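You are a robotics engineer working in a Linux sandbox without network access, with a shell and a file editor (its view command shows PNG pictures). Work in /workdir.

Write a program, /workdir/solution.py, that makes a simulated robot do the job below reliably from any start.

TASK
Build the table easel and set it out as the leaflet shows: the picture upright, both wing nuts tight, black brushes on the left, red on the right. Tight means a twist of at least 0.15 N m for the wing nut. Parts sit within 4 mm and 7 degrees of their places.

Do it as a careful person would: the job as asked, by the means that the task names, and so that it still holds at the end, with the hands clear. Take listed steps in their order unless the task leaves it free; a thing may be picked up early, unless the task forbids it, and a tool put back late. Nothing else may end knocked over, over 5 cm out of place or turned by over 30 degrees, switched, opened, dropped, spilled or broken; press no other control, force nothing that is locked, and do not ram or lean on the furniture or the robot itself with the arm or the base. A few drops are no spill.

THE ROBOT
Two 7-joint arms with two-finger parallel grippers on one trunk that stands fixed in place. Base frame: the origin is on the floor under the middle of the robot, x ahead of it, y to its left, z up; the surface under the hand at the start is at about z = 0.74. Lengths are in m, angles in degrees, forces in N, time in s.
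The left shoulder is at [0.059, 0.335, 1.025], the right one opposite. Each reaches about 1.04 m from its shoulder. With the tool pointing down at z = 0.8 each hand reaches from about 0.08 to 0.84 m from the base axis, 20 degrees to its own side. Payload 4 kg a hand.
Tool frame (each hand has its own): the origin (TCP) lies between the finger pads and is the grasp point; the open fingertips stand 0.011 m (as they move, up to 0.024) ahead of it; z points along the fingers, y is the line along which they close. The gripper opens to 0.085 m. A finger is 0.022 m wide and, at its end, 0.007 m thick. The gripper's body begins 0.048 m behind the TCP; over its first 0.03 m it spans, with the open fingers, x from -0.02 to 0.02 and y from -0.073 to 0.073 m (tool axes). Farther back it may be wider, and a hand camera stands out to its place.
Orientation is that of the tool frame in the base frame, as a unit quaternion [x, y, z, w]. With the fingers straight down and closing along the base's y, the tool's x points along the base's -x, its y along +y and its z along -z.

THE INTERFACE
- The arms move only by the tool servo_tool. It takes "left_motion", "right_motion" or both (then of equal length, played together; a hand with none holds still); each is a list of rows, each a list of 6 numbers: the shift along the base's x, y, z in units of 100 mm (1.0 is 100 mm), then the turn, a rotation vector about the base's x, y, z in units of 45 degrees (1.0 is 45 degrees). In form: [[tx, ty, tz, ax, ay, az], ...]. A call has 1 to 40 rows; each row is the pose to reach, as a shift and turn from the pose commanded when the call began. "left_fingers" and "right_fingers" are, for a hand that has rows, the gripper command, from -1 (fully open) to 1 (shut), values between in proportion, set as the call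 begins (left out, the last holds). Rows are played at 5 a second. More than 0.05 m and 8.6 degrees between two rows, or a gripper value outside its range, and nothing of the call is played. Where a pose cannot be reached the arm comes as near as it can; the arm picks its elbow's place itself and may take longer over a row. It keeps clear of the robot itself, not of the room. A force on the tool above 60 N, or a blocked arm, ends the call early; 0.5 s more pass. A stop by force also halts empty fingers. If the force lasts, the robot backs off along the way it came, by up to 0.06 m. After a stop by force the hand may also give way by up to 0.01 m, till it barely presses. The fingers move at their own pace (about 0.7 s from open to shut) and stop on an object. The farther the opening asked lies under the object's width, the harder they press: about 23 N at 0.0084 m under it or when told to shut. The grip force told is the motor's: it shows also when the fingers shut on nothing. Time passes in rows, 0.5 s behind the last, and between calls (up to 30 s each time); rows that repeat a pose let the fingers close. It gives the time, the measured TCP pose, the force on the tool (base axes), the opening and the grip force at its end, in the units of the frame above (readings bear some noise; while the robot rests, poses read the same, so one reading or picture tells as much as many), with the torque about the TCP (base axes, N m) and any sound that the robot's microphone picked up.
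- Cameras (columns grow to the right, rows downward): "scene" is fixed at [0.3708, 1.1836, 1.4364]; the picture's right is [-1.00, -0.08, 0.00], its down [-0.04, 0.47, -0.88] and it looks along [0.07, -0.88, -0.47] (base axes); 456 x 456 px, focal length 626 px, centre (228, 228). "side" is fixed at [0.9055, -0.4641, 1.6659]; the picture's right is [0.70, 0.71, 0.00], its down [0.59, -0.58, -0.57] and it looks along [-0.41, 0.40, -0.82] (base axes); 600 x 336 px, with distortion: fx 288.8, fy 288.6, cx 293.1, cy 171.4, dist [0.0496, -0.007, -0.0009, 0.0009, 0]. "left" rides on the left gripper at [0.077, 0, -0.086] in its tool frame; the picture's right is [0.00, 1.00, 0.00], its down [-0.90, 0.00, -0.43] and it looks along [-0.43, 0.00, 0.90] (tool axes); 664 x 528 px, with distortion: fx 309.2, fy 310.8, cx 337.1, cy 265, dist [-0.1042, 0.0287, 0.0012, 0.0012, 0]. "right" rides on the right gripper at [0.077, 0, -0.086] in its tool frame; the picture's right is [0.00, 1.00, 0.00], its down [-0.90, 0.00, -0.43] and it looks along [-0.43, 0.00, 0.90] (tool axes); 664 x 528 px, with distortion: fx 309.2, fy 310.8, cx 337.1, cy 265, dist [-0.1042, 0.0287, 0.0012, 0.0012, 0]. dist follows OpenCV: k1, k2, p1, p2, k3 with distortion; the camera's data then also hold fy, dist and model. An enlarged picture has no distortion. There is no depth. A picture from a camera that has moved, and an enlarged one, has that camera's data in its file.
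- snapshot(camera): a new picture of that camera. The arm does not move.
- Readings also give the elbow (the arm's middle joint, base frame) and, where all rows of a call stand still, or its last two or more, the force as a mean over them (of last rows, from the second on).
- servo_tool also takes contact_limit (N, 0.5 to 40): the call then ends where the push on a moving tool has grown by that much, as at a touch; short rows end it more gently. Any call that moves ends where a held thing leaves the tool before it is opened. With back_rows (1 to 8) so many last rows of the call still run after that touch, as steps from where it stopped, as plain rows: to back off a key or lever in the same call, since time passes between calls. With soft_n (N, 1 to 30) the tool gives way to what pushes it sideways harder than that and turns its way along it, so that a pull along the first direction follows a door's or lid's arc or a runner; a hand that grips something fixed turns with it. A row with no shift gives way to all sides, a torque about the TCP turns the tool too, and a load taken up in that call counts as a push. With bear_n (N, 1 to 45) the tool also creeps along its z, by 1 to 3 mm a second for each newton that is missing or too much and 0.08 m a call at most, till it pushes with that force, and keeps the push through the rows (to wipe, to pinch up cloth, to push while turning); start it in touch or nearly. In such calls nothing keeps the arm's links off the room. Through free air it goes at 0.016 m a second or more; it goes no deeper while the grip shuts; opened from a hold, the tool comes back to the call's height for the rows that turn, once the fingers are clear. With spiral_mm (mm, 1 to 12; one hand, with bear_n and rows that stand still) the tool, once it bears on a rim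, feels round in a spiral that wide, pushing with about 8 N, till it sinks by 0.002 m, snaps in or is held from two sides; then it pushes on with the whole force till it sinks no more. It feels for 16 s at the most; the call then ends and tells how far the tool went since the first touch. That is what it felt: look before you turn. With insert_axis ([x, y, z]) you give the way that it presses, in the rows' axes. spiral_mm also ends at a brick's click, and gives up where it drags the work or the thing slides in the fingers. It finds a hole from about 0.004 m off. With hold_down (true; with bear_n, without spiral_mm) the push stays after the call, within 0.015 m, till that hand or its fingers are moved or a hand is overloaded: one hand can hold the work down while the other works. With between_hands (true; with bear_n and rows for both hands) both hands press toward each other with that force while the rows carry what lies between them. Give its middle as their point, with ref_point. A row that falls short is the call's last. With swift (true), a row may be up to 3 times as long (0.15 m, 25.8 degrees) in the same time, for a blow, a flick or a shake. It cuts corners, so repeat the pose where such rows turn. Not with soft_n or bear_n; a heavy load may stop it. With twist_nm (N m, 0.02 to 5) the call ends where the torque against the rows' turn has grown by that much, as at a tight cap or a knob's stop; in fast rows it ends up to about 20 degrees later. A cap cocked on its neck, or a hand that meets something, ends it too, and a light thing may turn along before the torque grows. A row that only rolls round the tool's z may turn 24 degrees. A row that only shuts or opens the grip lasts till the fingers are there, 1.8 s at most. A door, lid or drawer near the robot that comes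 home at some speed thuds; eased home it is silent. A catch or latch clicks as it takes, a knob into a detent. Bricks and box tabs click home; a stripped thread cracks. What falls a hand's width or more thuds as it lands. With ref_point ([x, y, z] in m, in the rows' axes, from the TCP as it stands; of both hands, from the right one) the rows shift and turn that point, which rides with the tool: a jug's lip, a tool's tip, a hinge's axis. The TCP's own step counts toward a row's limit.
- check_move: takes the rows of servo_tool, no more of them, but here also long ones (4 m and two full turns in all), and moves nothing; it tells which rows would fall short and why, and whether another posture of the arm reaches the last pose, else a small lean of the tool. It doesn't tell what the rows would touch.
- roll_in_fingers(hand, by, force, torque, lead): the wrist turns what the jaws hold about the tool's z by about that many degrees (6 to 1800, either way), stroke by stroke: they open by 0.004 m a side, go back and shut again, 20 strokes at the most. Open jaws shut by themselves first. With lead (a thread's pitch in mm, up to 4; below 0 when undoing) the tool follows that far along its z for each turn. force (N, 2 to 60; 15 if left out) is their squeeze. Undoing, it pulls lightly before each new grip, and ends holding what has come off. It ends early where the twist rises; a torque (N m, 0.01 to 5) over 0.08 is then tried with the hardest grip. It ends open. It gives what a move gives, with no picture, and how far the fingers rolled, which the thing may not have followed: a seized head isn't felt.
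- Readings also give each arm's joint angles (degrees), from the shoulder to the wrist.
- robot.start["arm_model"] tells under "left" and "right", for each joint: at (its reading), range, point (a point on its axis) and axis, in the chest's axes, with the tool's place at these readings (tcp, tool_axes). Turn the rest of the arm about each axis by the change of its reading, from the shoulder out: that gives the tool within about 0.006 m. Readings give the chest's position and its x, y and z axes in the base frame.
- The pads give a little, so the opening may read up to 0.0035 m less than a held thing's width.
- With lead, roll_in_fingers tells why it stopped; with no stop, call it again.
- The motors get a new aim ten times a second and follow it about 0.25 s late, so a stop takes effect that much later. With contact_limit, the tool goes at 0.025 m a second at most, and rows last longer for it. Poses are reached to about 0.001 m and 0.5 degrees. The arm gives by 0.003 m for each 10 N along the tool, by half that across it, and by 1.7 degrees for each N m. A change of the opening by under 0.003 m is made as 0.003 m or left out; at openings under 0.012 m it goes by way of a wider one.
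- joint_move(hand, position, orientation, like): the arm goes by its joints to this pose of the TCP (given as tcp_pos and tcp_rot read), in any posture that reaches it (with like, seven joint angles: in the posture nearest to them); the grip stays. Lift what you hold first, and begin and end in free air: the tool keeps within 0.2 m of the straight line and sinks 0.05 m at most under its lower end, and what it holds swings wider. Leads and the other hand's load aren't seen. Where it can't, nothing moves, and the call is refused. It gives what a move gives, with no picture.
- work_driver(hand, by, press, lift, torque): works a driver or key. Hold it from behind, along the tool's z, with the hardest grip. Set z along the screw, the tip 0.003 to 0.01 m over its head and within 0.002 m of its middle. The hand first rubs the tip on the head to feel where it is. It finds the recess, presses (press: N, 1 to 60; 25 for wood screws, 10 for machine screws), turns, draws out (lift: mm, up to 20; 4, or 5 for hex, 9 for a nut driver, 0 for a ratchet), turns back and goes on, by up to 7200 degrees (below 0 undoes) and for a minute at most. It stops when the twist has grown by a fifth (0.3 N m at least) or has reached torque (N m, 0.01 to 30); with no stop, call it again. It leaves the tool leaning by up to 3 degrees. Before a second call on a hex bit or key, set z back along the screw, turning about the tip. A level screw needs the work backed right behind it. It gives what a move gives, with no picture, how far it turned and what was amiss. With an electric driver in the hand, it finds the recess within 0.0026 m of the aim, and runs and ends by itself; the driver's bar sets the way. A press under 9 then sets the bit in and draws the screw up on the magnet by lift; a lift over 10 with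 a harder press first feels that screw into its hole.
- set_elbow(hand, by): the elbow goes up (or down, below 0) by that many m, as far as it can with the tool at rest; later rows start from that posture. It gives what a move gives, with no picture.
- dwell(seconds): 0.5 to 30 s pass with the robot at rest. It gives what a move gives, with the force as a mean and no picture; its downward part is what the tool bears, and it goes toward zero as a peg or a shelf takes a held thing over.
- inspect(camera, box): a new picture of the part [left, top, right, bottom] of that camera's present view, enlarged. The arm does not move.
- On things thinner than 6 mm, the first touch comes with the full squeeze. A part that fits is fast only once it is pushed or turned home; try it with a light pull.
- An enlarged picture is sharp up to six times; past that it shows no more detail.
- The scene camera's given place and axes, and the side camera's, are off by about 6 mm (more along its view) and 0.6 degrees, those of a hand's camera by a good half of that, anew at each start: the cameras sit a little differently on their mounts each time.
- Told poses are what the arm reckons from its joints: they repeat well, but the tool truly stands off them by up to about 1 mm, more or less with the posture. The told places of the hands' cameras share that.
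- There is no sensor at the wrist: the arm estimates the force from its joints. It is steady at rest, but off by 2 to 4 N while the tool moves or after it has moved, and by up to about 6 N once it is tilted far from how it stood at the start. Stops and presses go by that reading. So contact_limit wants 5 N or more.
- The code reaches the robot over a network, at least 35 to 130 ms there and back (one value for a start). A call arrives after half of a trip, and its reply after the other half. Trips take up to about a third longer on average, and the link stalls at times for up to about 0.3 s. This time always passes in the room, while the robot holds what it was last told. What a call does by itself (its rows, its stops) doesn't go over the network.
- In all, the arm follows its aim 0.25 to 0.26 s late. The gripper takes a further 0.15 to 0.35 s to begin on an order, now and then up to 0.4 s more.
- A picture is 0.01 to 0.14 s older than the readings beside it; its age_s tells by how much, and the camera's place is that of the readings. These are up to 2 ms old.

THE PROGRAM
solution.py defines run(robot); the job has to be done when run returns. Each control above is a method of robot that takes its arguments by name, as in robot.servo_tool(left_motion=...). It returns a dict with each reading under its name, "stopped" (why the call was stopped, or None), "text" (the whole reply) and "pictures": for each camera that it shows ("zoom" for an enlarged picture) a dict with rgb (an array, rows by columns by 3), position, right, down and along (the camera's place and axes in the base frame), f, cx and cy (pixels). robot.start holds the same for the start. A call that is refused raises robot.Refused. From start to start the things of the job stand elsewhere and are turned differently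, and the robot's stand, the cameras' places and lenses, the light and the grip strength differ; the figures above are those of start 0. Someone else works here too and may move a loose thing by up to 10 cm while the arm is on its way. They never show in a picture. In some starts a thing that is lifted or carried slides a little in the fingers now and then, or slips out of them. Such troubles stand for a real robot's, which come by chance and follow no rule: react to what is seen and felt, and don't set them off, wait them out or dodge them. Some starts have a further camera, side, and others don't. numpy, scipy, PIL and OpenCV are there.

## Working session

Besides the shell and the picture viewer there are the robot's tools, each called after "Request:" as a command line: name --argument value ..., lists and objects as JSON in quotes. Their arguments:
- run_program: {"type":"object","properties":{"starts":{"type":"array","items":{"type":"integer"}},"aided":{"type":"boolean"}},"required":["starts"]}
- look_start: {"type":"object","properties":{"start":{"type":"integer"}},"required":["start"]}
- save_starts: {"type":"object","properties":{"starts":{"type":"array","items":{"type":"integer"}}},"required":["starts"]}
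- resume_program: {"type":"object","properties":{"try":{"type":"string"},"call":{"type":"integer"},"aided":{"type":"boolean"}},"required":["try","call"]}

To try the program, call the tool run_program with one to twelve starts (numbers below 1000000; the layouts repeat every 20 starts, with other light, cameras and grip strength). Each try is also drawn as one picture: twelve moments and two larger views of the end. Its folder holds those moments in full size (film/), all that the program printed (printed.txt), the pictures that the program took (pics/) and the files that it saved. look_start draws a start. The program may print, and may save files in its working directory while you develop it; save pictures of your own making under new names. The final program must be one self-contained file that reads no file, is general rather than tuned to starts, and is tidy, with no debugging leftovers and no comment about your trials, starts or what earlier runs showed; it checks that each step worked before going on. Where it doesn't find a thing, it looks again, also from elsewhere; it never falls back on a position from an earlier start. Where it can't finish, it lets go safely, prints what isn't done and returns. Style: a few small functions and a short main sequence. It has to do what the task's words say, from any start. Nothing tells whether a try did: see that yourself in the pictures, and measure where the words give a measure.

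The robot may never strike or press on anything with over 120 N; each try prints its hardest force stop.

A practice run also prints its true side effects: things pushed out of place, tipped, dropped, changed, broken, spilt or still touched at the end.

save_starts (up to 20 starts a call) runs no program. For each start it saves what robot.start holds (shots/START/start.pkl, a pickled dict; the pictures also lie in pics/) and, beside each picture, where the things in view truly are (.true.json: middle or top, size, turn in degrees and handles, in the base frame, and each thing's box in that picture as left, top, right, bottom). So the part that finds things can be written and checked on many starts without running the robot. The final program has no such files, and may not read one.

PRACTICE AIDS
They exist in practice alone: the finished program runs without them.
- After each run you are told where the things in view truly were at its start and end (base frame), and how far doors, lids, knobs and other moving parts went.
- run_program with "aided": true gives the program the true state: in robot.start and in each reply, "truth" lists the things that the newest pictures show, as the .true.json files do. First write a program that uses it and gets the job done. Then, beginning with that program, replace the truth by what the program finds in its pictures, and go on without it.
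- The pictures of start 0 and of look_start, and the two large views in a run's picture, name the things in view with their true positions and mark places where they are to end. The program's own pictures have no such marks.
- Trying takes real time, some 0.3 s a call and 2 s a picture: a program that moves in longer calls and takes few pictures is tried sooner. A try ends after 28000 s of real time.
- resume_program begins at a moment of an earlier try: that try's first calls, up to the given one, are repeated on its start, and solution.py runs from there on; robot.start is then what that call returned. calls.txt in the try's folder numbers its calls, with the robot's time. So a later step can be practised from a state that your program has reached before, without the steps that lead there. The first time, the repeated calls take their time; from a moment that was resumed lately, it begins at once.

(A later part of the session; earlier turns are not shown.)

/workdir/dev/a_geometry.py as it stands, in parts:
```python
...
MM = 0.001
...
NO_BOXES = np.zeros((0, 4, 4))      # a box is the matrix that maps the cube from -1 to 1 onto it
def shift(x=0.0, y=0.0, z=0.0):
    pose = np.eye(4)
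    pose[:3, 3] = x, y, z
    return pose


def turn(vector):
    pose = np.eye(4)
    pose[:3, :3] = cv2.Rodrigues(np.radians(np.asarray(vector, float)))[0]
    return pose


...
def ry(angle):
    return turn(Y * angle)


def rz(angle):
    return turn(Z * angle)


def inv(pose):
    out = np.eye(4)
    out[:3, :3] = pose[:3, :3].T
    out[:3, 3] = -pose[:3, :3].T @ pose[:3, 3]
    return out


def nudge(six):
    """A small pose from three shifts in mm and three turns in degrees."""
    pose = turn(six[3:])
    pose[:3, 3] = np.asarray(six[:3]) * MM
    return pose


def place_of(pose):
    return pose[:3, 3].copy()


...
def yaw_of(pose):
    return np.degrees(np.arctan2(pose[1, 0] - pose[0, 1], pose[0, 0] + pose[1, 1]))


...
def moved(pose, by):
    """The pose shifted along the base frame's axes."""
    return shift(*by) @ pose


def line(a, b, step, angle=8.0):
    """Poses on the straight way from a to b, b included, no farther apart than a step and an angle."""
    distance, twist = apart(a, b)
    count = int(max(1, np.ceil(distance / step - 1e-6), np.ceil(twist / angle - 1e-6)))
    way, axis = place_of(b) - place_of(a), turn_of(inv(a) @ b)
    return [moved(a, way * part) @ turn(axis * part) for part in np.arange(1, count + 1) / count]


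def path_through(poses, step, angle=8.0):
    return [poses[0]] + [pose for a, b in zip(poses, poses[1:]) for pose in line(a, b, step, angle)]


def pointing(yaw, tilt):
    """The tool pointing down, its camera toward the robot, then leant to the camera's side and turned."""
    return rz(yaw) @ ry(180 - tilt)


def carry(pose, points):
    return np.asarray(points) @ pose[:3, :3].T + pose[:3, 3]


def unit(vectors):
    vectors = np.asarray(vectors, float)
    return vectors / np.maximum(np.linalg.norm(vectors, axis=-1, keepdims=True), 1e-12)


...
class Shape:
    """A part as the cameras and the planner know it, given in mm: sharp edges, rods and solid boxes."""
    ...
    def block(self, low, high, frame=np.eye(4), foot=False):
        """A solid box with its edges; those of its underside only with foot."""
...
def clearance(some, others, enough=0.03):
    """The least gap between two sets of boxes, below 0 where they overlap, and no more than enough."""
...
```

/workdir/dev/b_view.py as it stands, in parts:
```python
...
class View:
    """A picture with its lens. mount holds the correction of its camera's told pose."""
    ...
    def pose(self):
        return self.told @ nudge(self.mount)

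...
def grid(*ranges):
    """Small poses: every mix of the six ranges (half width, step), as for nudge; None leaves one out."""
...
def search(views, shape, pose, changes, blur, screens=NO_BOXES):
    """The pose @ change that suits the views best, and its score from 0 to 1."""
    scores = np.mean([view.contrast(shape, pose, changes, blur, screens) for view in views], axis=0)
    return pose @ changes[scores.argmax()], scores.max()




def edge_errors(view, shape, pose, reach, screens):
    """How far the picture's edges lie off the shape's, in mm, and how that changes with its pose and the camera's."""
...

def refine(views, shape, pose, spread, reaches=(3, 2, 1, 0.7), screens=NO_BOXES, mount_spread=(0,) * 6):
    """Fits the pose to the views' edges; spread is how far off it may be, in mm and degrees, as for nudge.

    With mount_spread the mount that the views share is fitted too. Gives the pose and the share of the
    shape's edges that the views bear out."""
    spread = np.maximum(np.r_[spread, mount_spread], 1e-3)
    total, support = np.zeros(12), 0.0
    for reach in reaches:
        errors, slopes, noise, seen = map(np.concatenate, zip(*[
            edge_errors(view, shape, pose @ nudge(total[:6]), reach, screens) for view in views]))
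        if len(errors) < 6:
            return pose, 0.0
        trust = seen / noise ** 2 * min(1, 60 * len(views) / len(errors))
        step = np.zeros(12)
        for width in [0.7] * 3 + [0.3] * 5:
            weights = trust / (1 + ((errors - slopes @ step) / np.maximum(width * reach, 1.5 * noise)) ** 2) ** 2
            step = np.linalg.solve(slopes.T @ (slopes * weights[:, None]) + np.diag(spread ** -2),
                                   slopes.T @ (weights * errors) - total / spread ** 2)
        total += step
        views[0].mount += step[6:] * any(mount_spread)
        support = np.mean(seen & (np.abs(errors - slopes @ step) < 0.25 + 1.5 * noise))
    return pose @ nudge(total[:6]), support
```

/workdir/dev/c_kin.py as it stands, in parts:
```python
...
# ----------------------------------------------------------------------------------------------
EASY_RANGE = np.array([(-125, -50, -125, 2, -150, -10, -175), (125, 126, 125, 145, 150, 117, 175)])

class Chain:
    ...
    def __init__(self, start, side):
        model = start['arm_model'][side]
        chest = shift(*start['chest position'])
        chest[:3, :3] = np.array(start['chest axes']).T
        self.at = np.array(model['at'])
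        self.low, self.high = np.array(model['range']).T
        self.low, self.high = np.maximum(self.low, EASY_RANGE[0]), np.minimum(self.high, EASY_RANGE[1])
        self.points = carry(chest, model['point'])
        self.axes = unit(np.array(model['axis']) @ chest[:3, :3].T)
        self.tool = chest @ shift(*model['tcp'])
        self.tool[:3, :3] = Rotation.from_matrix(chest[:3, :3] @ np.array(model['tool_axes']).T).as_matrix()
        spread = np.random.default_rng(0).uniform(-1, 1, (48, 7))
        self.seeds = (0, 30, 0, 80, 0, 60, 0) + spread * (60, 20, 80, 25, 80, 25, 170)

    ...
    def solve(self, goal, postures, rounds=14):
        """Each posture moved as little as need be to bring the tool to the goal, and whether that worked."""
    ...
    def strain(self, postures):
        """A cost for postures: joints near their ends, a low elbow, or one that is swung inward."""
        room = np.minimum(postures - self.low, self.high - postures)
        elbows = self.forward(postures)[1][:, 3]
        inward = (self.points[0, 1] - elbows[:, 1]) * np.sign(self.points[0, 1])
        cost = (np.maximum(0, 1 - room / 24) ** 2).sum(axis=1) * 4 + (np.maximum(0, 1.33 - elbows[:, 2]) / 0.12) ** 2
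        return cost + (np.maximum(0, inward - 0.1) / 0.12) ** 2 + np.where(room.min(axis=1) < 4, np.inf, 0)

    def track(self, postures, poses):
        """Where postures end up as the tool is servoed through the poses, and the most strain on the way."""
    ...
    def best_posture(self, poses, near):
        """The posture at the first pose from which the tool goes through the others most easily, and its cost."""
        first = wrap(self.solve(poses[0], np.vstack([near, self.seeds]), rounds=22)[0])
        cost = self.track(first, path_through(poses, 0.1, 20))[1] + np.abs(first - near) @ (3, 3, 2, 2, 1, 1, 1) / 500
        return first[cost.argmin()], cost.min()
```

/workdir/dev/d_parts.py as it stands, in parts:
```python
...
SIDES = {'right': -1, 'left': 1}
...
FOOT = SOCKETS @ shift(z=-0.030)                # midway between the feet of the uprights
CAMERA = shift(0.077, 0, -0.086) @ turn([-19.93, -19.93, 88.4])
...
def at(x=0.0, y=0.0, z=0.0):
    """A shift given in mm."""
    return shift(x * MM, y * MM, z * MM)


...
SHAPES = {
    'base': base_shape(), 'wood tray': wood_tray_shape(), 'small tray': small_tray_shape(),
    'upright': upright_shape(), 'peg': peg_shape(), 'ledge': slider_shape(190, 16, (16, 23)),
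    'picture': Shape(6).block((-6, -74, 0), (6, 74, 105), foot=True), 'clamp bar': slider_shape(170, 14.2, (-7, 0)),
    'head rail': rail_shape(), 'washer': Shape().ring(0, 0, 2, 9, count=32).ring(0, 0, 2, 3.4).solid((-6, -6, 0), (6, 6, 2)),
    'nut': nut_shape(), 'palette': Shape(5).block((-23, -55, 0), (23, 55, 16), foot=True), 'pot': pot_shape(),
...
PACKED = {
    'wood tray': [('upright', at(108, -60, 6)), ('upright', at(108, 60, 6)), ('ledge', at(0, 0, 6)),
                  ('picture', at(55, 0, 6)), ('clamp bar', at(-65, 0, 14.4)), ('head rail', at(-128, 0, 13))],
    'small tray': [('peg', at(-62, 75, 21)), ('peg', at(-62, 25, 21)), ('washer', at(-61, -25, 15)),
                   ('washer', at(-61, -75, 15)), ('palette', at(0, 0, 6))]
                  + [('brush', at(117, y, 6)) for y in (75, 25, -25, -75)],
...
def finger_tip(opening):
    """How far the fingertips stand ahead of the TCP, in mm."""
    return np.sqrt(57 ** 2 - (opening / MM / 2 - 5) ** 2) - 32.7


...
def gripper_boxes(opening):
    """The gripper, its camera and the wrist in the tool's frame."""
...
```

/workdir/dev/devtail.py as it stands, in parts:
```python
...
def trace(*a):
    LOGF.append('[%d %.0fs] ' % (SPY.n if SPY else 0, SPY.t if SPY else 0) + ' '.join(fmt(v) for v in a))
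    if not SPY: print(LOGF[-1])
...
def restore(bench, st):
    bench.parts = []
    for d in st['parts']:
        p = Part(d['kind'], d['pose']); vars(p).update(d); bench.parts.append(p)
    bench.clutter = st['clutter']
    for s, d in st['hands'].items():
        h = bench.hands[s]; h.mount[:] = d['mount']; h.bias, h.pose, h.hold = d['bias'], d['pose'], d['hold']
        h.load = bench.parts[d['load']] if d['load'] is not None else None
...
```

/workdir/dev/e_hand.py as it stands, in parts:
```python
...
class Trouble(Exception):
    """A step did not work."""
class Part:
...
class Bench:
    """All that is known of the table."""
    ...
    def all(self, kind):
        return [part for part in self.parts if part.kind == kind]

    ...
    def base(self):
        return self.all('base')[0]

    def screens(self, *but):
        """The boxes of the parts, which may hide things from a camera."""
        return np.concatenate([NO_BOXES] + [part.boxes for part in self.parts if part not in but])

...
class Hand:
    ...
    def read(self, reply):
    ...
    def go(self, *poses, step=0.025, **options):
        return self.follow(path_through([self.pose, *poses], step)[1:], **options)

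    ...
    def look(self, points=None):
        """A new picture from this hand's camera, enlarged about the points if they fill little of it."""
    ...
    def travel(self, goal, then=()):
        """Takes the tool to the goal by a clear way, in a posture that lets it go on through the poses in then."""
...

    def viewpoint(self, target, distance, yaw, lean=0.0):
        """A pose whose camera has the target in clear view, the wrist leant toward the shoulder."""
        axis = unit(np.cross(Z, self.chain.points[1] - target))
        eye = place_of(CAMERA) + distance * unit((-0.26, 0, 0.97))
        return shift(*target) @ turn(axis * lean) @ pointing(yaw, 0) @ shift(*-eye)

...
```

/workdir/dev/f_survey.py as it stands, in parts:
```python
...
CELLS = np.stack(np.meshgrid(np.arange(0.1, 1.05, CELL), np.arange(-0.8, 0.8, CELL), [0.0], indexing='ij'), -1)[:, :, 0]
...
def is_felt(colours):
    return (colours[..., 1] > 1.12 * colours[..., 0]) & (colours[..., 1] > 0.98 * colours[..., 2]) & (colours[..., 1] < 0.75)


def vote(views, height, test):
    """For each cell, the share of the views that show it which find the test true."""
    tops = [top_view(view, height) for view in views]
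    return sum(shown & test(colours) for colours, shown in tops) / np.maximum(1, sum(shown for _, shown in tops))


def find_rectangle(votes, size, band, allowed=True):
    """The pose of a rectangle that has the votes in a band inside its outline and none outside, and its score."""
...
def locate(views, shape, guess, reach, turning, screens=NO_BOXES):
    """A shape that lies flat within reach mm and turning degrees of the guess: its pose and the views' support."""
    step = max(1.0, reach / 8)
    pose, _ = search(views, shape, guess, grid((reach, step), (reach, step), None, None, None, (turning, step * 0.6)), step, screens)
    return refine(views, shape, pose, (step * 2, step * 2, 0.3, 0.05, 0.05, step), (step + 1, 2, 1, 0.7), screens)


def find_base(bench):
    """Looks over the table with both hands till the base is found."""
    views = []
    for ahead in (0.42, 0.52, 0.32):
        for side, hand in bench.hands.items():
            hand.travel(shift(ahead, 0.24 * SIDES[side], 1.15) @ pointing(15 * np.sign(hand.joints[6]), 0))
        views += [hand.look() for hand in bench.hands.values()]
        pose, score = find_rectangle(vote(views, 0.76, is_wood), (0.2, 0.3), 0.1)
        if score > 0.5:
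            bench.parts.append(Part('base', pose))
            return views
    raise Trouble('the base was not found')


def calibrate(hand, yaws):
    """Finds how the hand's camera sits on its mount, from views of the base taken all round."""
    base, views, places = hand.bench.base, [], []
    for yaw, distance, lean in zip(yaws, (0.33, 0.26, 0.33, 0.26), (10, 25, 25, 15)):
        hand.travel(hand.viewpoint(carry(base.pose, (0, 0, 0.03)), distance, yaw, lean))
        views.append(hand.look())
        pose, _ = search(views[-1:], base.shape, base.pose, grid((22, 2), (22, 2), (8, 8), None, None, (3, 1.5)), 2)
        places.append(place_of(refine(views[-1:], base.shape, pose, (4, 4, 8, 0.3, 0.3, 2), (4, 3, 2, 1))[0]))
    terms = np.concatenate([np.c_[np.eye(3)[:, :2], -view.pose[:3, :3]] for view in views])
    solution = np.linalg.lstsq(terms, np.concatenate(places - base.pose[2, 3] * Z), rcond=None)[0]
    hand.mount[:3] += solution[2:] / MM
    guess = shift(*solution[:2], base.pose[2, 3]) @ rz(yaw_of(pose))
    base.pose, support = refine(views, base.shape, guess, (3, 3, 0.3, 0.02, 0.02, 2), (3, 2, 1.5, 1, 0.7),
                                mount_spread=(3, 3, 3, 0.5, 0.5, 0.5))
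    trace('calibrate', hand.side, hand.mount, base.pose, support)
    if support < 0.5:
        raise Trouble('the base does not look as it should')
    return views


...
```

```bash
cd /workdir; cat runs/008*/log.txt runs/009*/log.txt; cat runs/008*/calls.txt | tr '\n' ';'
```

```text
[20 44s] calibrate left [ 2.32 -2.1   2.55  0.23 -0.16  0.18] <401.6 -35.1 740.0|0.0 0.0 6.6> 0.759
[22 49s] wood tray <446.3 258.7 740.1|0.0 0.0 -0.8> 0.467 0.65
[38 86s] calibrate right [-2.1   2.84 -2.38  0.2  -0.08  0.13] <402.6 -36.2 740.0|0.0 0.0 7.3> 0.906
[42 97s] small tray <389.3 -340.3 740.1|-0.0 -0.0 0.1> 0.691 0.979
[42 97s] === checkpoint survey
[42 97s] Traceback (most recent call last):
  File "solution.py", line 950, in dev_run
    body(bench)
    ~~~~^^^^^^^
  File "solution.py", line 960, in body
    R.travel(R.viewpoint(carry(T,tgt),0.42,yaw,18)); R.look(); trace('view',R.joints)
    ~~~~~~~~^^^^^^^^^^^^^^^^^^^^^^^^^^^^^^^^^^^^^^^
  File "solution.py", line 702, in travel
    raise Trouble('the arm cannot reach there')
<run_path>.Trouble: the arm cannot reach there

[42 97s] real 61.8 cpu 12.3
[18 39s] calibrate left [ 0.5  -1.52  3.37 -0.39 -0.31  0.  ] <609.3 -91.4 740.1|-0.0 -0.0 0.6> 0.719
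[20 44s] wood tray <586.6 200.6 740.0|0.0 -0.0 -1.1> 0.413 0.86
[34 75s] calibrate right [-3.06  3.11  1.83 -0.    0.   -0.02] <608.6 -90.6 740.0|-0.0 -0.0 0.5> 0.888
[37 82s] small tray <590.9 -388.7 740.3|-0.0 -0.0 -0.1> 0.721 0.968
[37 82s] === checkpoint survey
[40 86s] view [  5.2 -13.7  11.2 123.    5.8  53.1 153.4]
[42 89s] view [ -0.8  15.7  18.1  92.4  -5.   55.  109.6]
[44 92s] view [  9.4  40.7  33.1  52.6 -24.7  73.7  16.9]
[46 95s] view [ 24.9  44.6  32.3  44.3 -25.4  78.   -2.9]
[46 95s] real 64.8 cpu 12.8
1 3.7 s joint_move;2 7.3 s joint_move;3 10.9 s joint_move;4 14.5 s joint_move;5 18.1 s joint_move;6 19.0 s servo_tool;7 22.0 s servo_tool;8 22.1 s snapshot;9 22.1 s snapshot;10 26.0 s joint_move;11 28.4 s joint_move;12 29.4 s servo_tool;13 35.2 s servo_tool;14 35.2 s snapshot;15 38.1 s servo_tool;16 38.2 s snapshot;17 40.9 s servo_tool;18 40.9 s snapshot;19 43.6 s servo_tool;20 43.7 s snapshot;21 48.8 s servo_tool;22 48.9 s snapshot;23 51.5 s joint_move;24 54.9 s joint_move;25 55.9 s servo_tool;26 59.7 s joint_move;27 63.4 s joint_move;28 67.1 s joint_move;29 71.1 s joint_move;30 74.6 s joint_move;31 75.6 s servo_tool;32 75.6 s snapshot;33 79.1 s servo_tool;34 79.2 s snapshot;35 82.7 s servo_tool;36 82.7 s snapshot;37 86.0 s servo_tool;38 86.0 s snapshot;39 92.6 s joint_move;40 96.2 s joint_move;41 97.1 s servo_tool;42 97.2 s snapshot;1 3.8 s joint_move;2 7.5 s joint_move;3 11.3 s joint_move;4 15.1 s joint_move;5 18.9 s joint_move;6 19.8 s servo_tool;7 22.0 s servo_tool;8 22.1 s snapshot;9 22.2 s snapshot;10 25.4 s servo_tool;11 30.2 s servo_tool;12 30.3 s snapshot;13 33.3 s servo_tool;14 33.4 s snapshot;15 36.2 s servo_tool;16 36.2 s snapshot;17 39.1 s servo_tool;18 39.1 s snapshot;19 43.6 s servo_tool;20 43.6 s snapshot;21 46.4 s joint_move;22 48.8 s joint_move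;23 49.8 s servo_tool;24 54.0 s joint_move;25 58.2 s joint_move;26 62.5 s joint_move;27 63.4 s servo_tool;28 63.5 s snapshot;29 67.3 s servo_tool;30 67.4 s snapshot;31 71.6 s servo_tool;32 71.7 s snapshot;33 74.6 s servo_tool;34 74.7 s snapshot;35 80.8 s joint_move;36 81.8 s servo_tool;37 81.9 s snapshot;38 85.3 s joint_move;39 86.3 s servo_tool;40 86.4 s snapshot;41 88.7 s servo_tool;42 88.8 s snapshot;43 91.9 s servo_tool;44 92.0 s snapshot;45 94.6 s servo_tool;46 94.7 s snapshot;cat: 'runs/009*/log.txt': No such file or directory
```

```bash
cd /workdir; cat >> dev/tools.py <<'EOF'
import types
def load_run(run):
    d=glob.glob(f'/workdir/runs/{run}*')[0]; D=pickle.load(open(d+'/dev.pkl','rb')); D['dir']=d
    return D
def bench_at(D,st):
    b=Bench(types.SimpleNamespace(start=D['start'])); restore(b,st)
    for s,h in b.hands.items():
        h.opening=st['hands'][s]['opening']; h.joints=st['hands'][s]['joints']; h.told=h.pose@inv(h.bias)
    return b
def view_at(D,n,mount=None):
    l=[l for l in D['looks'] if l['n']==n][0]
    f=glob.glob(D['dir']+'/pics/%03d_*.png'%(n-D.get('offset',0)))[0]; j=json.load(open(f[:-3]+'json')); j['rgb']=cv2.imread(f)[:,:,::-1]
    v=View(j,l['state']['hands'][l['side']]['mount'] if mount is None else mount,l['screens']); v.side=l['side']; v.n=n; v.state=l['state']
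    return v
def views_of(D):
    st=D['states'][max(D['states'])] if D['states'] else D['looks'][-1]['state']
    return [view_at(D,l['n'],st['hands'][l['side']]['mount']) for l in D['looks']]
EOF
cat > /tmp/w.py <<'EOF'
exec(open('dev/tools.py').read())
def pads(o):
    s=Shape(3); half,tip=o/MM/2,finger_tip(o)
    for side in (rz(0),rz(180)): s.block((-11,half,tip-37),(11,half+7,tip),side,foot=True)
    return s
for run in ('008_start2','008_start16'):
    D=load_run(run); V=views_of(D); b=bench_at(D,D['states'][max(D['states'])])
    for v in V[2:11]:
        p,s=refine([v],b.base.shape,b.base.pose,(3,3,3,.02,.02,2)); p2,s2=refine([v],b.base.shape,b.base.pose,(3,3,3,1,1,2))
        T=v.told@inv(CAMERA); v.screens=NO_BOXES
        f,sf=refine([v],pads(.0853),T,(3,3,3,.01,.01,1))
        trace(v.n,v.side,inv(b.base.pose)@p,s,inv(b.base.pose)@p2,s2,'fingers',inv(T)@f,sf)
EOF
python3 /tmp/w.py
```

```text
Traceback (most recent call last):
  File "/tmp/w.py", line 7, in <module>
    D=load_run(run); V=views_of(D); b=bench_at(D,D['states'][max(D['states'])])
                       ~~~~~~~~^^^
  File "<string>", line 107, in views_of
  File "<string>", line 102, in view_at
IndexError: list index out of range
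```

```bash
cd /workdir; ls runs/008_start2/pics | head -40 | tr '\n' ' '
```

```text
000_left.json 000_left.png 000_right.json 000_right.png 000_scene.json 000_scene.png 000_side.json 000_side.png 011_right.json 011_right.png 012_left.json 012_left.png 016_left.json 016_left.png 018_left.json 018_left.png 021_left.json 021_left.png 023_left.json 023_left.png 026_left.json 026_left.png 037_right.json 037_right.png 039_right.json 039_right.png 042_right.json 042_right.png 044_right.json 044_right.png 048_right.json 048_right.png 052_right.json 052_right.png 054_right.json 054_right.png 057_right.json 057_right.png 059_right.json 059_right.png 
```

```bash
cd /workdir; python3 - <<'EOF'
s=open('dev/tools.py').read()
s=s.replace("f=glob.glob(D['dir']+'/pics/%03d_*.png'%(n-D.get('offset',0)))[0];","f=sorted(glob.glob(D['dir']+'/pics/*.png'),key=lambda f:int(f.split('/')[-1].split('_')[0]))[-len(D['looks']):][[l['n'] for l in D['looks']].index(n)];")
open('dev/tools.py','w').write(s)
EOF
python3 /tmp/w.py
```

```text
[0 0s] 12 left <0.6 -0.8 0.1|-0.0 -0.0 -0.0> 0.819 <0.6 -0.8 0.1|-0.1 -0.0 -0.0> 0.823 fingers <0.6 0.3 0.1|-0.0 0.0 0.1> 0.659
[0 0s] 14 left <0.7 -0.6 0.4|-0.0 0.0 0.1> 0.716 <0.7 -0.6 0.2|-0.3 -0.2 0.1> 0.639 fingers <0.6 0.2 0.2|-0.0 -0.0 -0.2> 0.629
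[0 0s] 16 left <1.0 -0.9 -0.3|-0.0 0.0 0.1> 0.701 <0.8 -0.8 0.0|-0.0 0.3 0.1> 0.711 fingers <0.5 0.2 0.3|0.0 -0.0 -0.0> 0.735
[0 0s] 18 left <0.5 -0.4 0.2|0.0 0.0 0.1> 0.702 <0.5 -0.5 0.3|0.0 0.2 0.1> 0.695 fingers <0.5 0.2 0.2|0.0 -0.0 0.1> 0.788
[0 0s] 20 left <0.3 -0.3 0.9|0.0 -0.0 -0.1> 0.707 <0.7 -0.8 -0.3|-0.0 -0.5 -0.1> 0.713 fingers <0.5 0.2 0.2|-0.0 -0.0 0.1> 0.803
[0 0s] 28 right <0.0 0.0 0.0|-0.0 -0.0 0.0> 0.889 <0.1 0.1 -0.1|-0.2 -0.1 -0.1> 0.905 fingers <0.4 -0.4 -0.6|-0.0 0.0 0.2> 0.78
[0 0s] 30 right <0.0 -0.0 -0.0|-0.0 -0.0 -0.0> 0.929 <0.1 -0.0 -0.1|-0.0 -0.1 -0.0> 0.922 fingers <0.4 -0.3 -0.6|0.0 0.0 0.2> 0.773
[0 0s] 32 right <-0.0 -0.1 -0.2|-0.0 0.0 -0.0> 0.907 <-0.1 -0.1 -0.0|-0.1 0.2 -0.0> 0.907 fingers <0.4 -0.3 -0.6|-0.0 -0.0 0.2> 0.833
[0 0s] 34 right <-0.2 0.2 0.3|0.0 0.0 -0.0> 0.918 <-0.2 0.1 0.4|0.2 0.3 0.1> 0.901 fingers <0.5 -0.3 -0.6|-0.0 0.0 0.2> 0.833
[0 0s] 14 left <-0.8 1.3 0.2|0.0 0.0 -0.8> 0.841 <-0.9 1.3 0.3|0.2 0.2 -0.7> 0.864 fingers <0.3 0.2 -0.9|-0.0 -0.0 0.7> 0.72
[0 0s] 16 left <-0.9 1.3 -0.0|0.0 -0.0 -0.7> 0.782 <-0.9 1.3 -0.1|0.3 -0.2 -0.7> 0.744 fingers <0.3 0.3 -0.9|-0.0 -0.0 0.6> 0.765
[0 0s] 18 left <-0.7 1.1 -0.5|0.0 0.0 -0.7> 0.703 <-0.8 1.0 -0.4|0.1 0.2 -0.7> 0.713 fingers <0.4 0.2 -0.9|0.0 -0.0 0.4> 0.735
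[0 0s] 20 left <-0.8 1.3 -0.1|0.0 0.0 -0.7> 0.707 <-1.0 0.9 0.0|0.1 0.4 -0.7> 0.807 fingers <0.4 0.2 -1.0|0.0 0.0 0.5> 0.742
[0 0s] 22 left <1.3 -0.1 -0.1|-0.0 -0.0 -0.6> 0.316 <0.9 0.3 0.3|0.1 -0.4 -0.4> 0.336 fingers <0.5 0.2 -1.0|0.0 -0.0 0.5> 0.848
[0 0s] 32 right <0.1 0.0 -0.2|0.0 0.0 0.0> 0.89 <0.1 0.2 -0.4|0.1 0.0 0.0> 0.884 fingers <0.1 0.0 0.2|-0.0 0.0 -0.1> 0.826
[0 0s] 34 right <-0.0 0.0 0.1|0.0 -0.0 -0.0> 0.9 <-0.0 0.0 0.1|0.1 -0.0 0.0> 0.9 fingers <0.1 0.0 0.2|-0.0 -0.0 -0.1> 0.78
[0 0s] 36 right <0.2 -0.1 -0.3|-0.0 0.0 0.0> 0.899 <0.2 -0.1 -0.3|-0.0 0.0 -0.0> 0.896 fingers <0.1 0.0 0.2|-0.0 0.0 0.1> 0.803
[0 0s] 38 right <-0.1 0.0 0.1|0.0 0.0 0.0> 0.94 <-0.1 0.0 0.1|0.0 0.3 0.0> 0.94 fingers <0.2 -0.0 0.1|-0.0 0.0 -0.1> 0.818
```

```bash
cd /workdir; python3 - <<'EOF'
s=open('dev/b_view.py').read()
i=s.index("def refine(")
s=s[:i]+'''def refine(views, shape, pose, spread, reaches=(3, 2, 1, 0.7), screens=NO_BOXES, fingers=None):
    """Fits the pose to the views' edges; spread is how far off it may be, in mm and degrees, as for nudge.

    Given the shape of the fingers in the views, it fits the mount that they share too. Gives the pose and
    the share of the shape's edges that the views bear out."""
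    spread = np.maximum(np.r_[spread, np.repeat((3, 0.5), 3) * bool(fingers)], 1e-3)
    total, support = np.zeros(12), 0.0
    for reach in reaches:
        found = [edge_errors(view, shape, pose @ nudge(total[:6]), reach, screens) for view in views]
        for view in views if fingers else ():
            found.append(edge_errors(view, fingers, view.told @ inv(CAMERA), reach, NO_BOXES))
            found[-1][1][:, :6] = 0
        errors, slopes, noise, seen = map(np.concatenate, zip(*found))
        if len(errors) < 6:
            return pose, 0.0
        trust = seen / noise ** 2 * min(1, 60 * len(views) / len(errors))
        step = np.zeros(12)
        for width in [0.7] * 3 + [0.3] * 5:
            weights = trust / (1 + ((errors - slopes @ step) / np.maximum(width * reach, 1.5 * noise)) ** 2) ** 2
            step = np.linalg.solve(slopes.T @ (slopes * weights[:, None]) + np.diag(spread ** -2),
                                   slopes.T @ (weights * errors) - total / spread ** 2)
        total += step
        if fingers:
            views[0].mount += step[6:]
        support = np.mean(seen & (np.abs(errors - slopes @ step) < 0.25 + 1.5 * noise))
    return pose @ nudge(total[:6]), support
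'''
open('dev/b_view.py','w').write(s)

s=open('dev/d_parts.py').read()
s+='''

def pad_shape(opening):
    half, tip = opening / MM / 2, finger_tip(opening)
    shape = Shape(4)
    for side in (rz(0), rz(180)):
        shape.block((-11.3, half, tip - 37), (11.3, half + 7.1, tip - 0.2), side, foot=True)
    return shape
'''
open('dev/d_parts.py','w').write(s)

s=open('dev/e_hand.py').read()
i=s.index("    def viewpoint(")
s=s[:i]+'''    def travel_to_easiest(self, goals):
        """Goes to one of the goals; the earlier ones in the list are the better."""
        body, obstacles = gripper_boxes(round(self.opening, 3)), self.bench.obstacles(self)
        goals = [goal for goal in goals if clearance(goal @ body, obstacles) > 0.02]
        costs = [self.chain.best_posture([goal], self.joints)[1] + 0.03 * rank for rank, goal in enumerate(goals)]
        if not goals:
            raise Trouble('there is no room for the hand')
        self.travel(goals[np.argmin(costs)])

    @property
    def yaw(self):
        return yaw_of(self.pose @ ry(180))

    def go_and_look(self, target, distance, yaws=None, leans=(10, 25, -10, 40), points=None):
        """A view of the target from about that distance, the wrist leant toward the shoulder."""
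        yaws = self.yaw + np.array([0, 35, -35, 80, -80, 180]) if yaws is None else yaws
        axis = unit(np.cross(Z, self.chain.points[1] - target))
        eye = place_of(CAMERA) + distance * unit((-0.26, 0, 0.97))
        self.travel_to_easiest([shift(*target) @ turn(axis * lean) @ pointing(yaw, 0) @ shift(*-eye)
                                for lean in leans for yaw in yaws])
        return self.look(points)

    def rise_to(self, x, y, z):
        """Goes to that place, pointing down."""
        self.travel_to_easiest([shift(x, y, z) @ pointing(self.yaw + more, 0) for more in (0, 25, -25, 60, -60)])

    def park(self):
        """Takes the hand out of the other's way."""
        place = np.array([0.38, 0.45 * SIDES[self.side], 1.1])
        if np.linalg.norm(place_of(self.pose) - place) > 0.03:
            self.rise_to(*place)
'''
open('dev/e_hand.py','w').write(s)

s=open('dev/f_survey.py').read()
s=s.replace("hand.travel(shift(ahead, 0.24 * SIDES[side], 1.15) @ pointing(15 * np.sign(hand.joints[6]), 0))","hand.rise_to(ahead, 0.24 * SIDES[side], 1.15)")
s=s.replace("""    return (colours[..., 1] > 1.12 * colours[..., 0]) & (colours[..., 1] > 0.98 * colours[..., 2]) & (colours[..., 1] < 0.75)""","""    return (colours[..., 1] > 1.05 * colours[..., 0]) & (colours[..., 1] > 0.95 * colours[..., 2]) & (colours[..., 0] < 0.6)""")
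i=s.index("def calibrate("); 
s=s[:i]+'''def calibrate(hand):
    """Finds how the hand's camera sits on its mount, from its fingers and from views of the base all round."""
    base, views, places = hand.bench.base, [], []
    first, way = hand.yaw, np.sign(hand.joints[6])
    for yaw, distance, leans in ((140, 0.32, (10, 25, -5)), (80, 0.26, (30, 15, 0)), (20, 0.3, (15, 30, 0))):
        views.append(hand.go_and_look(carry(base.pose, (0, 0, 0.03)), distance, first + way * (yaw + np.array([0, 25])), leans))
        pose, _ = search(views[-1:], base.shape, base.pose, grid((22, 2), (22, 2), (8, 8), None, None, (3, 1.5)), 2)
        places.append(place_of(refine(views[-1:], base.shape, pose, (4, 4, 8, 0.3, 0.3, 2), (4, 3, 2, 1))[0]))
    terms = np.concatenate([np.c_[np.eye(3)[:, :2], -view.pose[:3, :3]] for view in views])
    solution = np.linalg.lstsq(terms, np.concatenate(places - base.pose[2, 3] * Z), rcond=None)[0]
    hand.mount[:3] += solution[2:] / MM
    guess = shift(*solution[:2], base.pose[2, 3]) @ rz(yaw_of(pose))
    base.pose, support = refine(views, base.shape, guess, (3, 3, 0.3, 0.02, 0.02, 2), (3, 2, 1.5, 1, 0.7),
                                fingers=pad_shape(hand.opening))
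    trace('calibrate', hand.side, hand.mount, base.pose, support)
    if support < 0.5:
        raise Trouble('the base does not look as it should')
    return views


def find_tray(bench, hand, kind, middle, views):
    """The tray on that hand's side of the base, and the parts packed in it."""
    beside = (CELLS[..., 1] - bench.base.pose[1, 3]) * SIDES[hand.side] > 0.2
    pose, score = find_rectangle(vote(views, 0.748, is_felt), (0.26, 0.22), 0.02, beside)
    pose = pose @ at(-middle)
    view = hand.go_and_look(carry(pose, (-0.02, 0, 0)), 0.42)
    packed = np.concatenate([place @ SHAPES[name].boxes for name, place in PACKED[kind]])
    pose, _ = search([view], SHAPES[kind], pose, grid((78, 3), (15, 3), None, None, None, (4, 2)), 2.5)
    pose, support = locate([view], SHAPES[kind], pose, 6, 2, pose @ packed)
    trace(kind, pose, score, support)
    bench.parts += [Part(kind, pose)] + [Part(name, pose @ place) for name, place in PACKED[kind]]
    return view


def survey(bench):
    left, right = bench.hands['left'], bench.hands['right']
    views = find_base(bench)
    left.park()
    views += calibrate(right)
    views.append(find_tray(bench, right, 'small tray', -23, views))
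    right.park()
    views += calibrate(left)
    views.append(find_tray(bench, left, 'wood tray', -35, views))
    return views
'''
open('dev/f_survey.py','w').write(s)
EOF
cat > dev/g_grips.py <<'EOF'


# ----------------------------------------------------------------------------------------------
# Choosing grips
# ----------------------------------------------------------------------------------------------
class Grip:
    """The tool's pose in a part's frame. The pads lie about the point and reach under mm below it."""

    def __init__(self, point, yaw, tilt, width, under, cost=0.0, play=14):
        sine, cosine = np.sin(np.radians(max(abs(tilt), 0.01))), np.cos(np.radians(tilt))
        behind = under * sine / cosine
        ahead = min(under * cosine / sine, 22 / cosine - behind)
        way = 1 if tilt >= 0 else -1
        corner = at(*point) @ rz(yaw) @ at(way * (behind - ahead) / 2, 0, -under)
        self.pose = corner @ pointing(0, tilt) @ at(-11 * way, 0, -finger_tip(width * MM))
        self.width, self.open, self.cost = width * MM, (width + play) * MM, cost


def slat_grips(width, height, unders, end, middle=True):
    """Across a slat, at its middle or, leaning outward, at either end."""
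    grips = [Grip((0, 0, height), yaw, tilt, width, under, abs(tilt) / 60 - under / 30, 10)
             for yaw in (-90, 90) for tilt in (0, -20, 20, -35, 35) for under in unders if middle]
    return grips + [Grip((0, side * end, height), -90 * side * np.sign(tilt), tilt, width, under, 0.5 + abs(tilt) / 100 - under / 30, 10)
                    for side in (-1, 1) for tilt in (38, 48, 58, -55, -62) for under in unders]


ROUND = range(-180, 180, 30)
GRIPS = {
    'upright': [Grip((0, 0, height), 0, tilt, 18, 14, abs(tilt - 50) / 40 + height / 200, 20)
                for height in (125, 145) for tilt in (42, 50, 58)],
    'peg': [Grip((-19, 0, 0), 0, tilt, 14, 10, abs(tilt - 45) / 40) for tilt in (38, 45, 52)],
    'ledge': slat_grips(48, 9, (7.5,), 80, middle=False),
    'picture': [Grip((0, y, 95), yaw, tilt, 12, 10, abs(tilt) / 60 + abs(y) / 60, 12)
                for yaw in (-90, 90) for tilt in (0, -15, 15, -28, 28) for y in (0, -22, 22)],
    'clamp bar': slat_grips(48, 7, (5.5, 11), 70),
    'head rail': slat_grips(24, 5, (3.5, 9), 62),
    'washer': [Grip((0, 0, 1), yaw, tilt, 18, 3.5, abs(tilt) / 60, 10) for yaw in ROUND for tilt in (0, -20, 20, -35, 35)],
    'palette': [Grip((0, 0, 9), yaw, tilt, 46, 6, abs(tilt) / 60, 10) for yaw in (-90, 90) for tilt in (0, -15, 15, -30, 30)],
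    'pot': [Grip((0, 0, 30), yaw, tilt, 44, 14, abs(tilt) / 80) for yaw in ROUND for tilt in (0, -25, 25, -45, 45)],
    'brush': [Grip((0, 0, 95), yaw, tilt, 10.4, 12, abs(tilt - 50) / 40) for yaw in ROUND for tilt in (42, 50, 58)],
}

# For each kind of part: how far it is lifted, the step that takes it home (mm, in its own frame), and
# the turns about its z that it may take in its seat.
HANDLING = {
    'upright': (45, (0, 0, -30), [0]), 'peg': (25, (26, 0, 0), [0]), 'ledge': (40, (0, 0, -169), [0]),
    'picture': (45, (0, 0, -12), [0]), 'clamp bar': (35, (0, 0, -48), [0]), 'head rail': (30, (0, 0, -21), [0]),
    'washer': (25, (0, 0, -11), ROUND), 'palette': (30, (0, 0, -6), [0, 180]), 'pot': (50, (0, 0, -10), ROUND),
    'brush': (50, (0, 0, -35), ROUND),
}
HOVER = 0.012       # the gap before a seat's mouth at which a part is lined up
READY = 0.06        # how far the fingers stand back from a part before they take it


def before(seat, kind, gap):
    """The part's pose with that gap left to the mouth of its seat."""
    step = np.array(HANDLING[kind][1]) * MM
    return seat @ shift(*-step - gap * unit(step))


def crowding(poses, opening, obstacles):
    """A cost for how near to things the gripper comes at the poses."""
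    gripper = gripper_boxes(round(opening, 3))
    tips = min(clearance(pose @ gripper[[0, 1, 5, 6]], obstacles, 0.004) for pose in poses)
    body = min(clearance(pose @ np.delete(gripper, [0, 1, 5, 6], axis=0), obstacles, 0.015) for pose in poses)
    return np.inf if tips < 0.5 * MM or body < 2 * MM else (0.004 - tips) * 100 + (0.015 - body) * 80


def stations(part, grip, goal):
    """The tool's poses from before the part is taken to after it is let go."""
    taken, placed = part.pose @ grip.pose, goal @ grip.pose
    lifted = moved(taken, HANDLING[part.kind][0] * MM * Z)
    return [taken @ shift(z=-READY), taken, lifted, before(goal, part.kind, HOVER) @ grip.pose, placed, placed @ shift(z=-0.04)]


def plan(bench, part, goals, grips=None, sides=SIDES):
    """The best hand, grip and goal for taking the part to one of the goals."""
    obstacles = np.concatenate([bench.screens(part), bench.table, bench.clutter])
    options = []
    for grip in grips or GRIPS[part.kind]:
        if clearance(grip.pose @ gripper_boxes(round(grip.width, 3))[10:], part.shape.boxes) < 2 * MM:
            continue
        taking = grip.cost + crowding(stations(part, grip, goals[0])[:2], grip.open, obstacles)
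        taking += crowding([part.pose @ grip.pose], grip.width, obstacles)
        for goal in goals if np.isfinite(taking) else ():
            poses = stations(part, grip, goal)
            swing = abs(yaw_of(goal @ inv(part.pose))) / 150
            placing = crowding(path_through(poses[3:], 0.05), grip.width + 8 * MM, obstacles) if swing < 0.8 or len(goals) < 3 else np.inf
            for side in sides:
                across = max(0, (bench.base.pose[1, 3] - part.pose[1, 3]) * SIDES[side]) * 6
                options.append((taking + placing + swing + across, side, grip, goal, poses))
    best = (np.inf,)
    for cost, side, grip, goal, poses in sorted(options, key=lambda option: option[0])[:150]:
        if cost >= best[0] - 0.2:
            break
        hand = bench.hands[side]
        best = min(best, (cost + hand.chain.best_posture(poses, hand.joints)[1], hand, grip, goal), key=lambda option: option[0])
    if not np.isfinite(best[0]):
        raise Trouble(f'no grip on the {part.kind} is within reach')
    trace('plan', part.kind, best[0], best[1].side, best[2].pose)
    return best[1:]
EOF
cat > /tmp/p.py <<'EOF'
exec(open('dev/tools.py').read())
def truth(n):
    T={}
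    for f in glob.glob(f'shots/{n}/pics/*.true.json'):
        for t in json.load(open(f))['things']: T.setdefault(t['name'],set()).add((*t['centre'],t['yaw']+90))
    return {k:sorted(v) for k,v in T.items()}
def make(n):
    S=pickle.load(open(f'shots/{n}/start.pkl','rb')); b=Bench(types.SimpleNamespace(start=S)); T=truth(n)
    P=lambda k,i=0: shift(*T[k][i][:2],.74)@rz(T[k][i][3])
    b.parts.append(Part('base',P('easel base')))
    for kind,k in (('wood tray','easel ledge'),('small tray','four well china palette')):
        b.parts+=[Part(kind,P(k))]+[Part(nm,P(k)@pl) for nm,pl in PACKED[kind]]
    for i in (0,1): b.parts.append(Part('pot',shift(*T['blue water pot'][i][:2],T['blue water pot'][i][2]-.021)))
    return b
SEATS=[('upright',0,FOOT@at(0,-60)),('upright',1,FOOT@at(0,60)),('peg',0,FOOT@at(-9,60,50)),('peg',1,FOOT@at(-9,-60,50)),('ledge',0,FOOT@at(-7,0,57)),('picture',0,FOOT@at(-15.5,0,73)),('clamp bar',0,FOOT@at(-7,0,178)),('head rail',0,FOOT@at(0,0,205)),('washer',0,FOOT@at(0,60,215)),('washer',1,FOOT@at(0,-60,215)),('palette',0,at(-62.2,0,18.4)),('pot',0,at(-62.2,112.2,18.4)),('pot',1,at(-62.2,-112.2,18.4)),('brush',0,at(72,128.2,18.4)),('brush',2,at(18,128.2,18.4)),('brush',1,at(72,-128.2,18.4)),('brush',3,at(18,-128.2,18.4))]
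def desc(T):
    z=T[:3,2]; return 't%.0f>%.0f c%.0f'%(np.degrees(np.arccos(-z[2])),np.degrees(np.arctan2(-z[1],-z[0])),yaw_of(T@ry(180)))
if __name__=='__main__':
  for n in map(int,sys.argv[1:]):
    b=make(n); out=[]; log=[]; trace=lambda *a: log.append(a); t=time.time()
    for kind,i,seat in SEATS:
        p=b.all(kind)[i]; goals=[b.base.pose@seat@rz(a) for a in HANDLING[kind][2]]
        try:
            h,g,goal=plan(b,p,goals); poses=stations(p,g,goal); q,c=h.chain.best_posture(poses,h.joints); h.joints=h.chain.track(q,path_through(poses,.1,20))[0][0]
            out.append('%s %s %.1f %s y%.0f j7 %.0f'%(kind[:4],h.side[0],log[-1][2],desc(p.pose@g.pose),g.pose[1,3]*1000,q[6]))
        except Trouble: out.append(kind[:4]+' FAIL'); goal=goals[0]
        p.pose=goal
    print(n,'%.0fs'%(time.time()-t),' | '.join(out))
EOF
python3 /tmp/p.py 2 9 12 14 8
```

```text
2 27s upri l 2.8 t50>179 c-1 y0 j7 56 | upri l 1.9 t42>179 c-1 y0 j7 76 | peg l 9.4 t38>-180 c0 y0 j7 84 | peg FAIL | ledg FAIL | pict r 6.8 t28>-91 c-91 y-8 j7 60 | clam l 2.3 t55>89 c89 y77 j7 150 | head l 2.4 t55>89 c89 y72 j7 154 | wash FAIL | wash FAIL | pale r 0.8 t0>90 c-90 y-0 j7 90 | pot r 1.1 t0>60 c-120 y-0 j7 56 | pot FAIL | brus r 2.3 t58>150 c-30 y4 j7 33 | brus r 2.2 t42>-180 c0 y0 j7 89 | brus r 1.1 t42>150 c-30 y5 j7 65 | brus r 0.3 t50>150 c-30 y5 j7 41
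9 27s upri l 1.8 t42>-179 c1 y0 j7 77 | upri l 1.7 t42>-179 c1 y0 j7 94 | peg l 5.8 t38>-180 c0 y0 j7 67 | peg l 7.7 t38>-180 c0 y0 j7 74 | ledg FAIL | pict FAIL | clam l 3.2 t55>91 c91 y77 j7 139 | head l 3.6 t62>91 c91 y76 j7 147 | wash FAIL | wash r 2.9 t35>-90 c90 y-6 j7 -45 | pale r 1.2 t15>-90 c90 y-5 j7 -82 | pot r 1.3 t25>-90 c90 y-5 j7 -105 | pot r 0.9 t0>-120 c60 y0 j7 -103 | brus l 4.1 t42>150 c-30 y5 j7 115 | brus r 3.0 t42>-180 c0 y0 j7 67 | brus r 1.0 t42>150 c-30 y5 j7 64 | brus r 0.4 t50>150 c-30 y5 j7 46
12 26s upri l 2.4 t42>-179 c1 y0 j7 57 | upri r 7.6 t42>-179 c1 y0 j7 80 | peg l 8.7 t38>178 c-2 y0 j7 66 | peg l 11.1 t38>178 c-2 y0 j7 75 | ledg FAIL | pict l 1.1 t15>91 c91 y4 j7 88 | clam l 2.1 t0>-89 c91 y0 j7 52 | head r 3.2 t20>-89 c-89 y-6 j7 -17 | wash r 1.7 t20>-62 c-62 y-2 j7 116 | wash r 1.6 t20>-62 c118 y-2 j7 6 | pale r 1.8 t0>-92 c88 y0 j7 -60 | pot r 1.6 t0>-90 c90 y0 j7 -96 | pot r 2.2 t0>-90 c90 y0 j7 -114 | brus r 2.8 t42>148 c-32 y5 j7 33 | brus FAIL | brus r 2.8 t42>58 c-122 y8 j7 30 | brus r 0.9 t50>-92 c88 y-9 j7 -35
14 20s upri l 3.8 t42>176 c-4 y0 j7 80 | upri l 3.2 t42>176 c-4 y0 j7 -54 | peg l 5.5 t38>-180 c0 y0 j7 40 | peg l 6.0 t38>-180 c0 y0 j7 46 | ledg FAIL | pict l 0.6 t0>-94 c86 y0 j7 90 | clam l 0.8 t0>-94 c86 y0 j7 91 | head l 1.4 t20>86 c86 y6 j7 127 | wash r 2.0 t35>-60 c-60 y-5 j7 128 | wash r 1.9 t20>-60 c-60 y-2 j7 127 | pale r 1.6 t15>-90 c-90 y-5 j7 61 | pot l 1.1 t0>-150 c30 y0 j7 65 | pot r 0.5 t0>30 c-150 y-0 j7 13 | brus l 3.9 t42>60 c-120 y8 j7 -75 | brus r 3.8 t42>-180 c0 y0 j7 39 | brus r 1.1 t42>150 c-30 y5 j7 46 | brus r 0.7 t42>150 c-30 y5 j7 42
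8 21s upri l 4.0 t42>-180 c0 y0 j7 89 | upri l 2.6 t42>-180 c0 y0 j7 120 | peg l 5.0 t38>-180 c0 y0 j7 37 | peg l 6.0 t38>-180 c0 y0 j7 44 | ledg FAIL | pict l 0.6 t0>-90 c90 y0 j7 79 | clam l 1.0 t20>90 c90 y5 j7 113 | head l 1.4 t35>90 c90 y8 j7 133 | wash r 1.8 t35>-60 c-60 y-5 j7 134 | wash r 1.7 t20>-60 c-60 y-2 j7 134 | pale r 1.6 t15>-90 c-90 y-5 j7 50 | pot r 1.8 t25>-60 c-60 y-4 j7 51 | pot r 1.2 t25>-30 c150 y-2 j7 -13 | brus l 3.4 t42>60 c-120 y8 j7 -75 | brus r 4.0 t42>-180 c0 y0 j7 36 | brus r 1.2 t42>150 c-30 y5 j7 47 | brus r 0.8 t42>150 c-30 y5 j7 43
```

```bash
cd /workdir; python3 - <<'EOF'
s=open('dev/c_kin.py').read()
s=s.replace("EASY_RANGE = np.array([(-125, -50, -125, 2, -150, -10, -175), (125, 126, 125, 145, 150, 117, 175)])","EASY_RANGE = np.array([(-125, -60, -135, 2, -175, -10, -175), (125, 126, 135, 145, 175, 117, 175)])")
s=s.replace("room / 24) ** 2).sum(axis=1) * 4 + (np.maximum(0, 1.33 - elbows[:, 2]) / 0.12) ** 2","room / 24) ** 2).sum(axis=1) * 4 + (np.maximum(0, 1.3 - elbows[:, 2]) / 0.14) ** 2")
s=s.replace("(60, 20, 80, 25, 80, 25, 170)","(70, 20, 90, 25, 130, 25, 170)")
open('dev/c_kin.py','w').write(s)
EOF
cat > /tmp/q.py <<'EOF'
__name__='x'
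exec(open('/tmp/p.py').read())
b=make(int(sys.argv[1])); names=lambda: sum([[p.kind]*len(p.shape.boxes) for p in b.parts],[])
for k,(kind,i,seat) in enumerate(SEATS):
    p=b.all(kind)[i]; goal=b.base.pose@seat
    if str(k) in sys.argv[2:]:
        O=[(q.kind,q.boxes) for q in b.parts if q is not p]+[('table',b.table)]
        for g in GRIPS[kind][:int(os.environ.get('N',5))]:
            st=stations(p,g,goal); out=[]
            for T,o in ((st[1],g.open),(st[1],g.width),(st[3],g.width+.008),(line(st[3],st[4],.09)[0],g.width+.008),(st[4],g.width+.008)):
                G=T@gripper_boxes(round(o,3)); c=min((round(clearance(G[j:j+1],B)*1000,1),nm,j) for j in range(len(G)) for nm,B in O); out.append('%.1f %s %d'%c)
            qs=[]
            for h in b.hands.values():
                q,c=h.chain.best_posture(st,h.joints); qs.append('%.1f %s->%s'%(c,q.round().astype(int),h.chain.track(q,path_through(st[:-1],.1,20))[0][0].round().astype(int)) if np.isfinite(c) else '-')
            print(kind,desc(g.pose),out,qs)
    p.pose=goal
EOF
python3 /tmp/q.py 0 2 4; N=3 python3 /tmp/q.py 12 1 3;  N=3 python3 /tmp/q.py 2 3 
```

```text
peg t38>-180 c0 ['5.5 small tray 0', '5.0 small tray 0', '30.0 base 0', '4.3 upright 0', '4.3 upright 0'] ['-', '3.0 [ 46  59 -47  89  87  73  53]->[  0  47 -51 109  84  51  76]']
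peg t45>-180 c0 ['5.5 small tray 0', '5.0 small tray 0', '29.9 base 1', '3.6 upright 0', '3.6 upright 0'] ['-', '3.6 [ 51  60 -43  92  93  77  45]->[  5  45 -45 114  96  50  61]']
peg t52>-180 c0 ['5.1 table 12', '5.0 small tray 0', '29.7 base 1', '3.2 upright 0', '3.2 upright 0'] ['-', '4.4 [ 55  63 -41  93  98  82  38]->[ 10  46 -42 120 108  54  46]']
ledge t38>-90 c90 ['-14.9 upright 15', '-14.9 upright 15', '24.5 upright 5', '12.0 upright 5', '4.4 brush 15'] ['2.7 [  22   65  -37   63    2   34 -123]->[  -9   63  -44   68   -1   59 -104]', '-']
ledge t48>-90 c90 ['-21.6 upright 15', '-21.6 upright 15', '23.4 upright 5', '12.0 upright 5', '-6.1 brush 15'] ['2.5 [ 20  65 -29  72 -37  27 -86]->[ -5  60 -24  72 -32  60 -80]', '-']
ledge t58>-90 c90 ['-32.8 base 12', '-32.8 base 12', '20.9 upright 5', '12.0 upright 5', '-13.7 brush 14'] ['2.7 [ 16  68 -27  76 -67  30 -53]->[ -4  62 -15  74 -51  65 -65]', '-']
ledge t55>-90 c-90 ['-25.3 base 11', '-25.3 base 11', '21.8 upright 0', '12.0 upright 0', '-7.3 brush 14'] ['2.2 [ 17  67 -29  75 -58  28 117]->[ -5  61 -17  74 -46  63 111]', '-']
ledge t62>-90 c-90 ['-33.1 base 11', '-33.1 base 11', '19.4 upright 0', '12.0 upright 0', '-13.7 brush 14'] ['2.4 [ 16  70 -25  77 -76  34 137]->[ -5  64 -13  75 -56  67 120]', '-']
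upright t42>-180 c0 ['29.7 picture 3', '29.3 picture 3', '30.0 base 0', '30.0 base 0', '30.0 base 0'] ['4.3 [ 55  58 -41  62  79  78  76]->[ 18  35 -49 113  74  56  65]', '-']
upright t50>-180 c0 ['27.9 picture 3', '27.9 picture 3', '30.0 base 0', '30.0 base 0', '30.0 base 0'] ['4.7 [ 56  60 -44  67  90  82  67]->[ 21  38 -52 118  86  64  50]', '-']
upright t58>-180 c0 ['25.1 picture 3', '25.1 picture 3', '30.0 base 0', '30.0 base 0', '30.0 base 0'] ['5.2 [ 60  62 -40  71  97  84  59]->[ 28  40 -48 122  95  70  38]', '-']
peg t38>-180 c0 ['5.5 small tray 0', '5.0 small tray 0', '30.0 base 0', '4.3 upright 0', '4.3 upright 0'] ['-', '8.5 [ 87  69 -11  42  51  76  75]->[ 57  45 -15  90  52  46  80]']
peg t45>-180 c0 ['5.5 small tray 0', '5.0 small tray 0', '29.9 base 6', '3.6 upright 0', '3.6 upright 0'] ['-', '9.0 [92 71 -3 43 50 75 71]->[68 44 -4 94 56 41 71]']
peg t52>-180 c0 ['5.1 table 12', '5.0 small tray 0', '29.7 base 6', '3.2 upright 0', '3.2 upright 0'] ['-', '9.6 [96 74  1 43 53 76 67]->[76 46  4 97 63 40 59]']
peg t38>-180 c0 ['5.5 small tray 0', '5.0 small tray 0', '30.0 base 0', '4.3 upright 0', '4.3 upright 0'] ['-', '-']
peg t45>-180 c0 ['-0.4 pot 12', '-0.4 pot 12', '29.9 base 6', '3.6 upright 0', '3.6 upright 0'] ['-', '11.6 [ 72  79 -17  25  64  74  88]->[ 40  60 -23  61  61  53  95]']
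peg t52>-180 c0 ['-6.4 pot 12', '-6.4 pot 12', '29.7 base 6', '3.2 upright 0', '3.2 upright 0'] ['-', '10.9 [ 73  81 -25  29  80  76  79]->[ 39  61 -28  67  78  55  81]']
```

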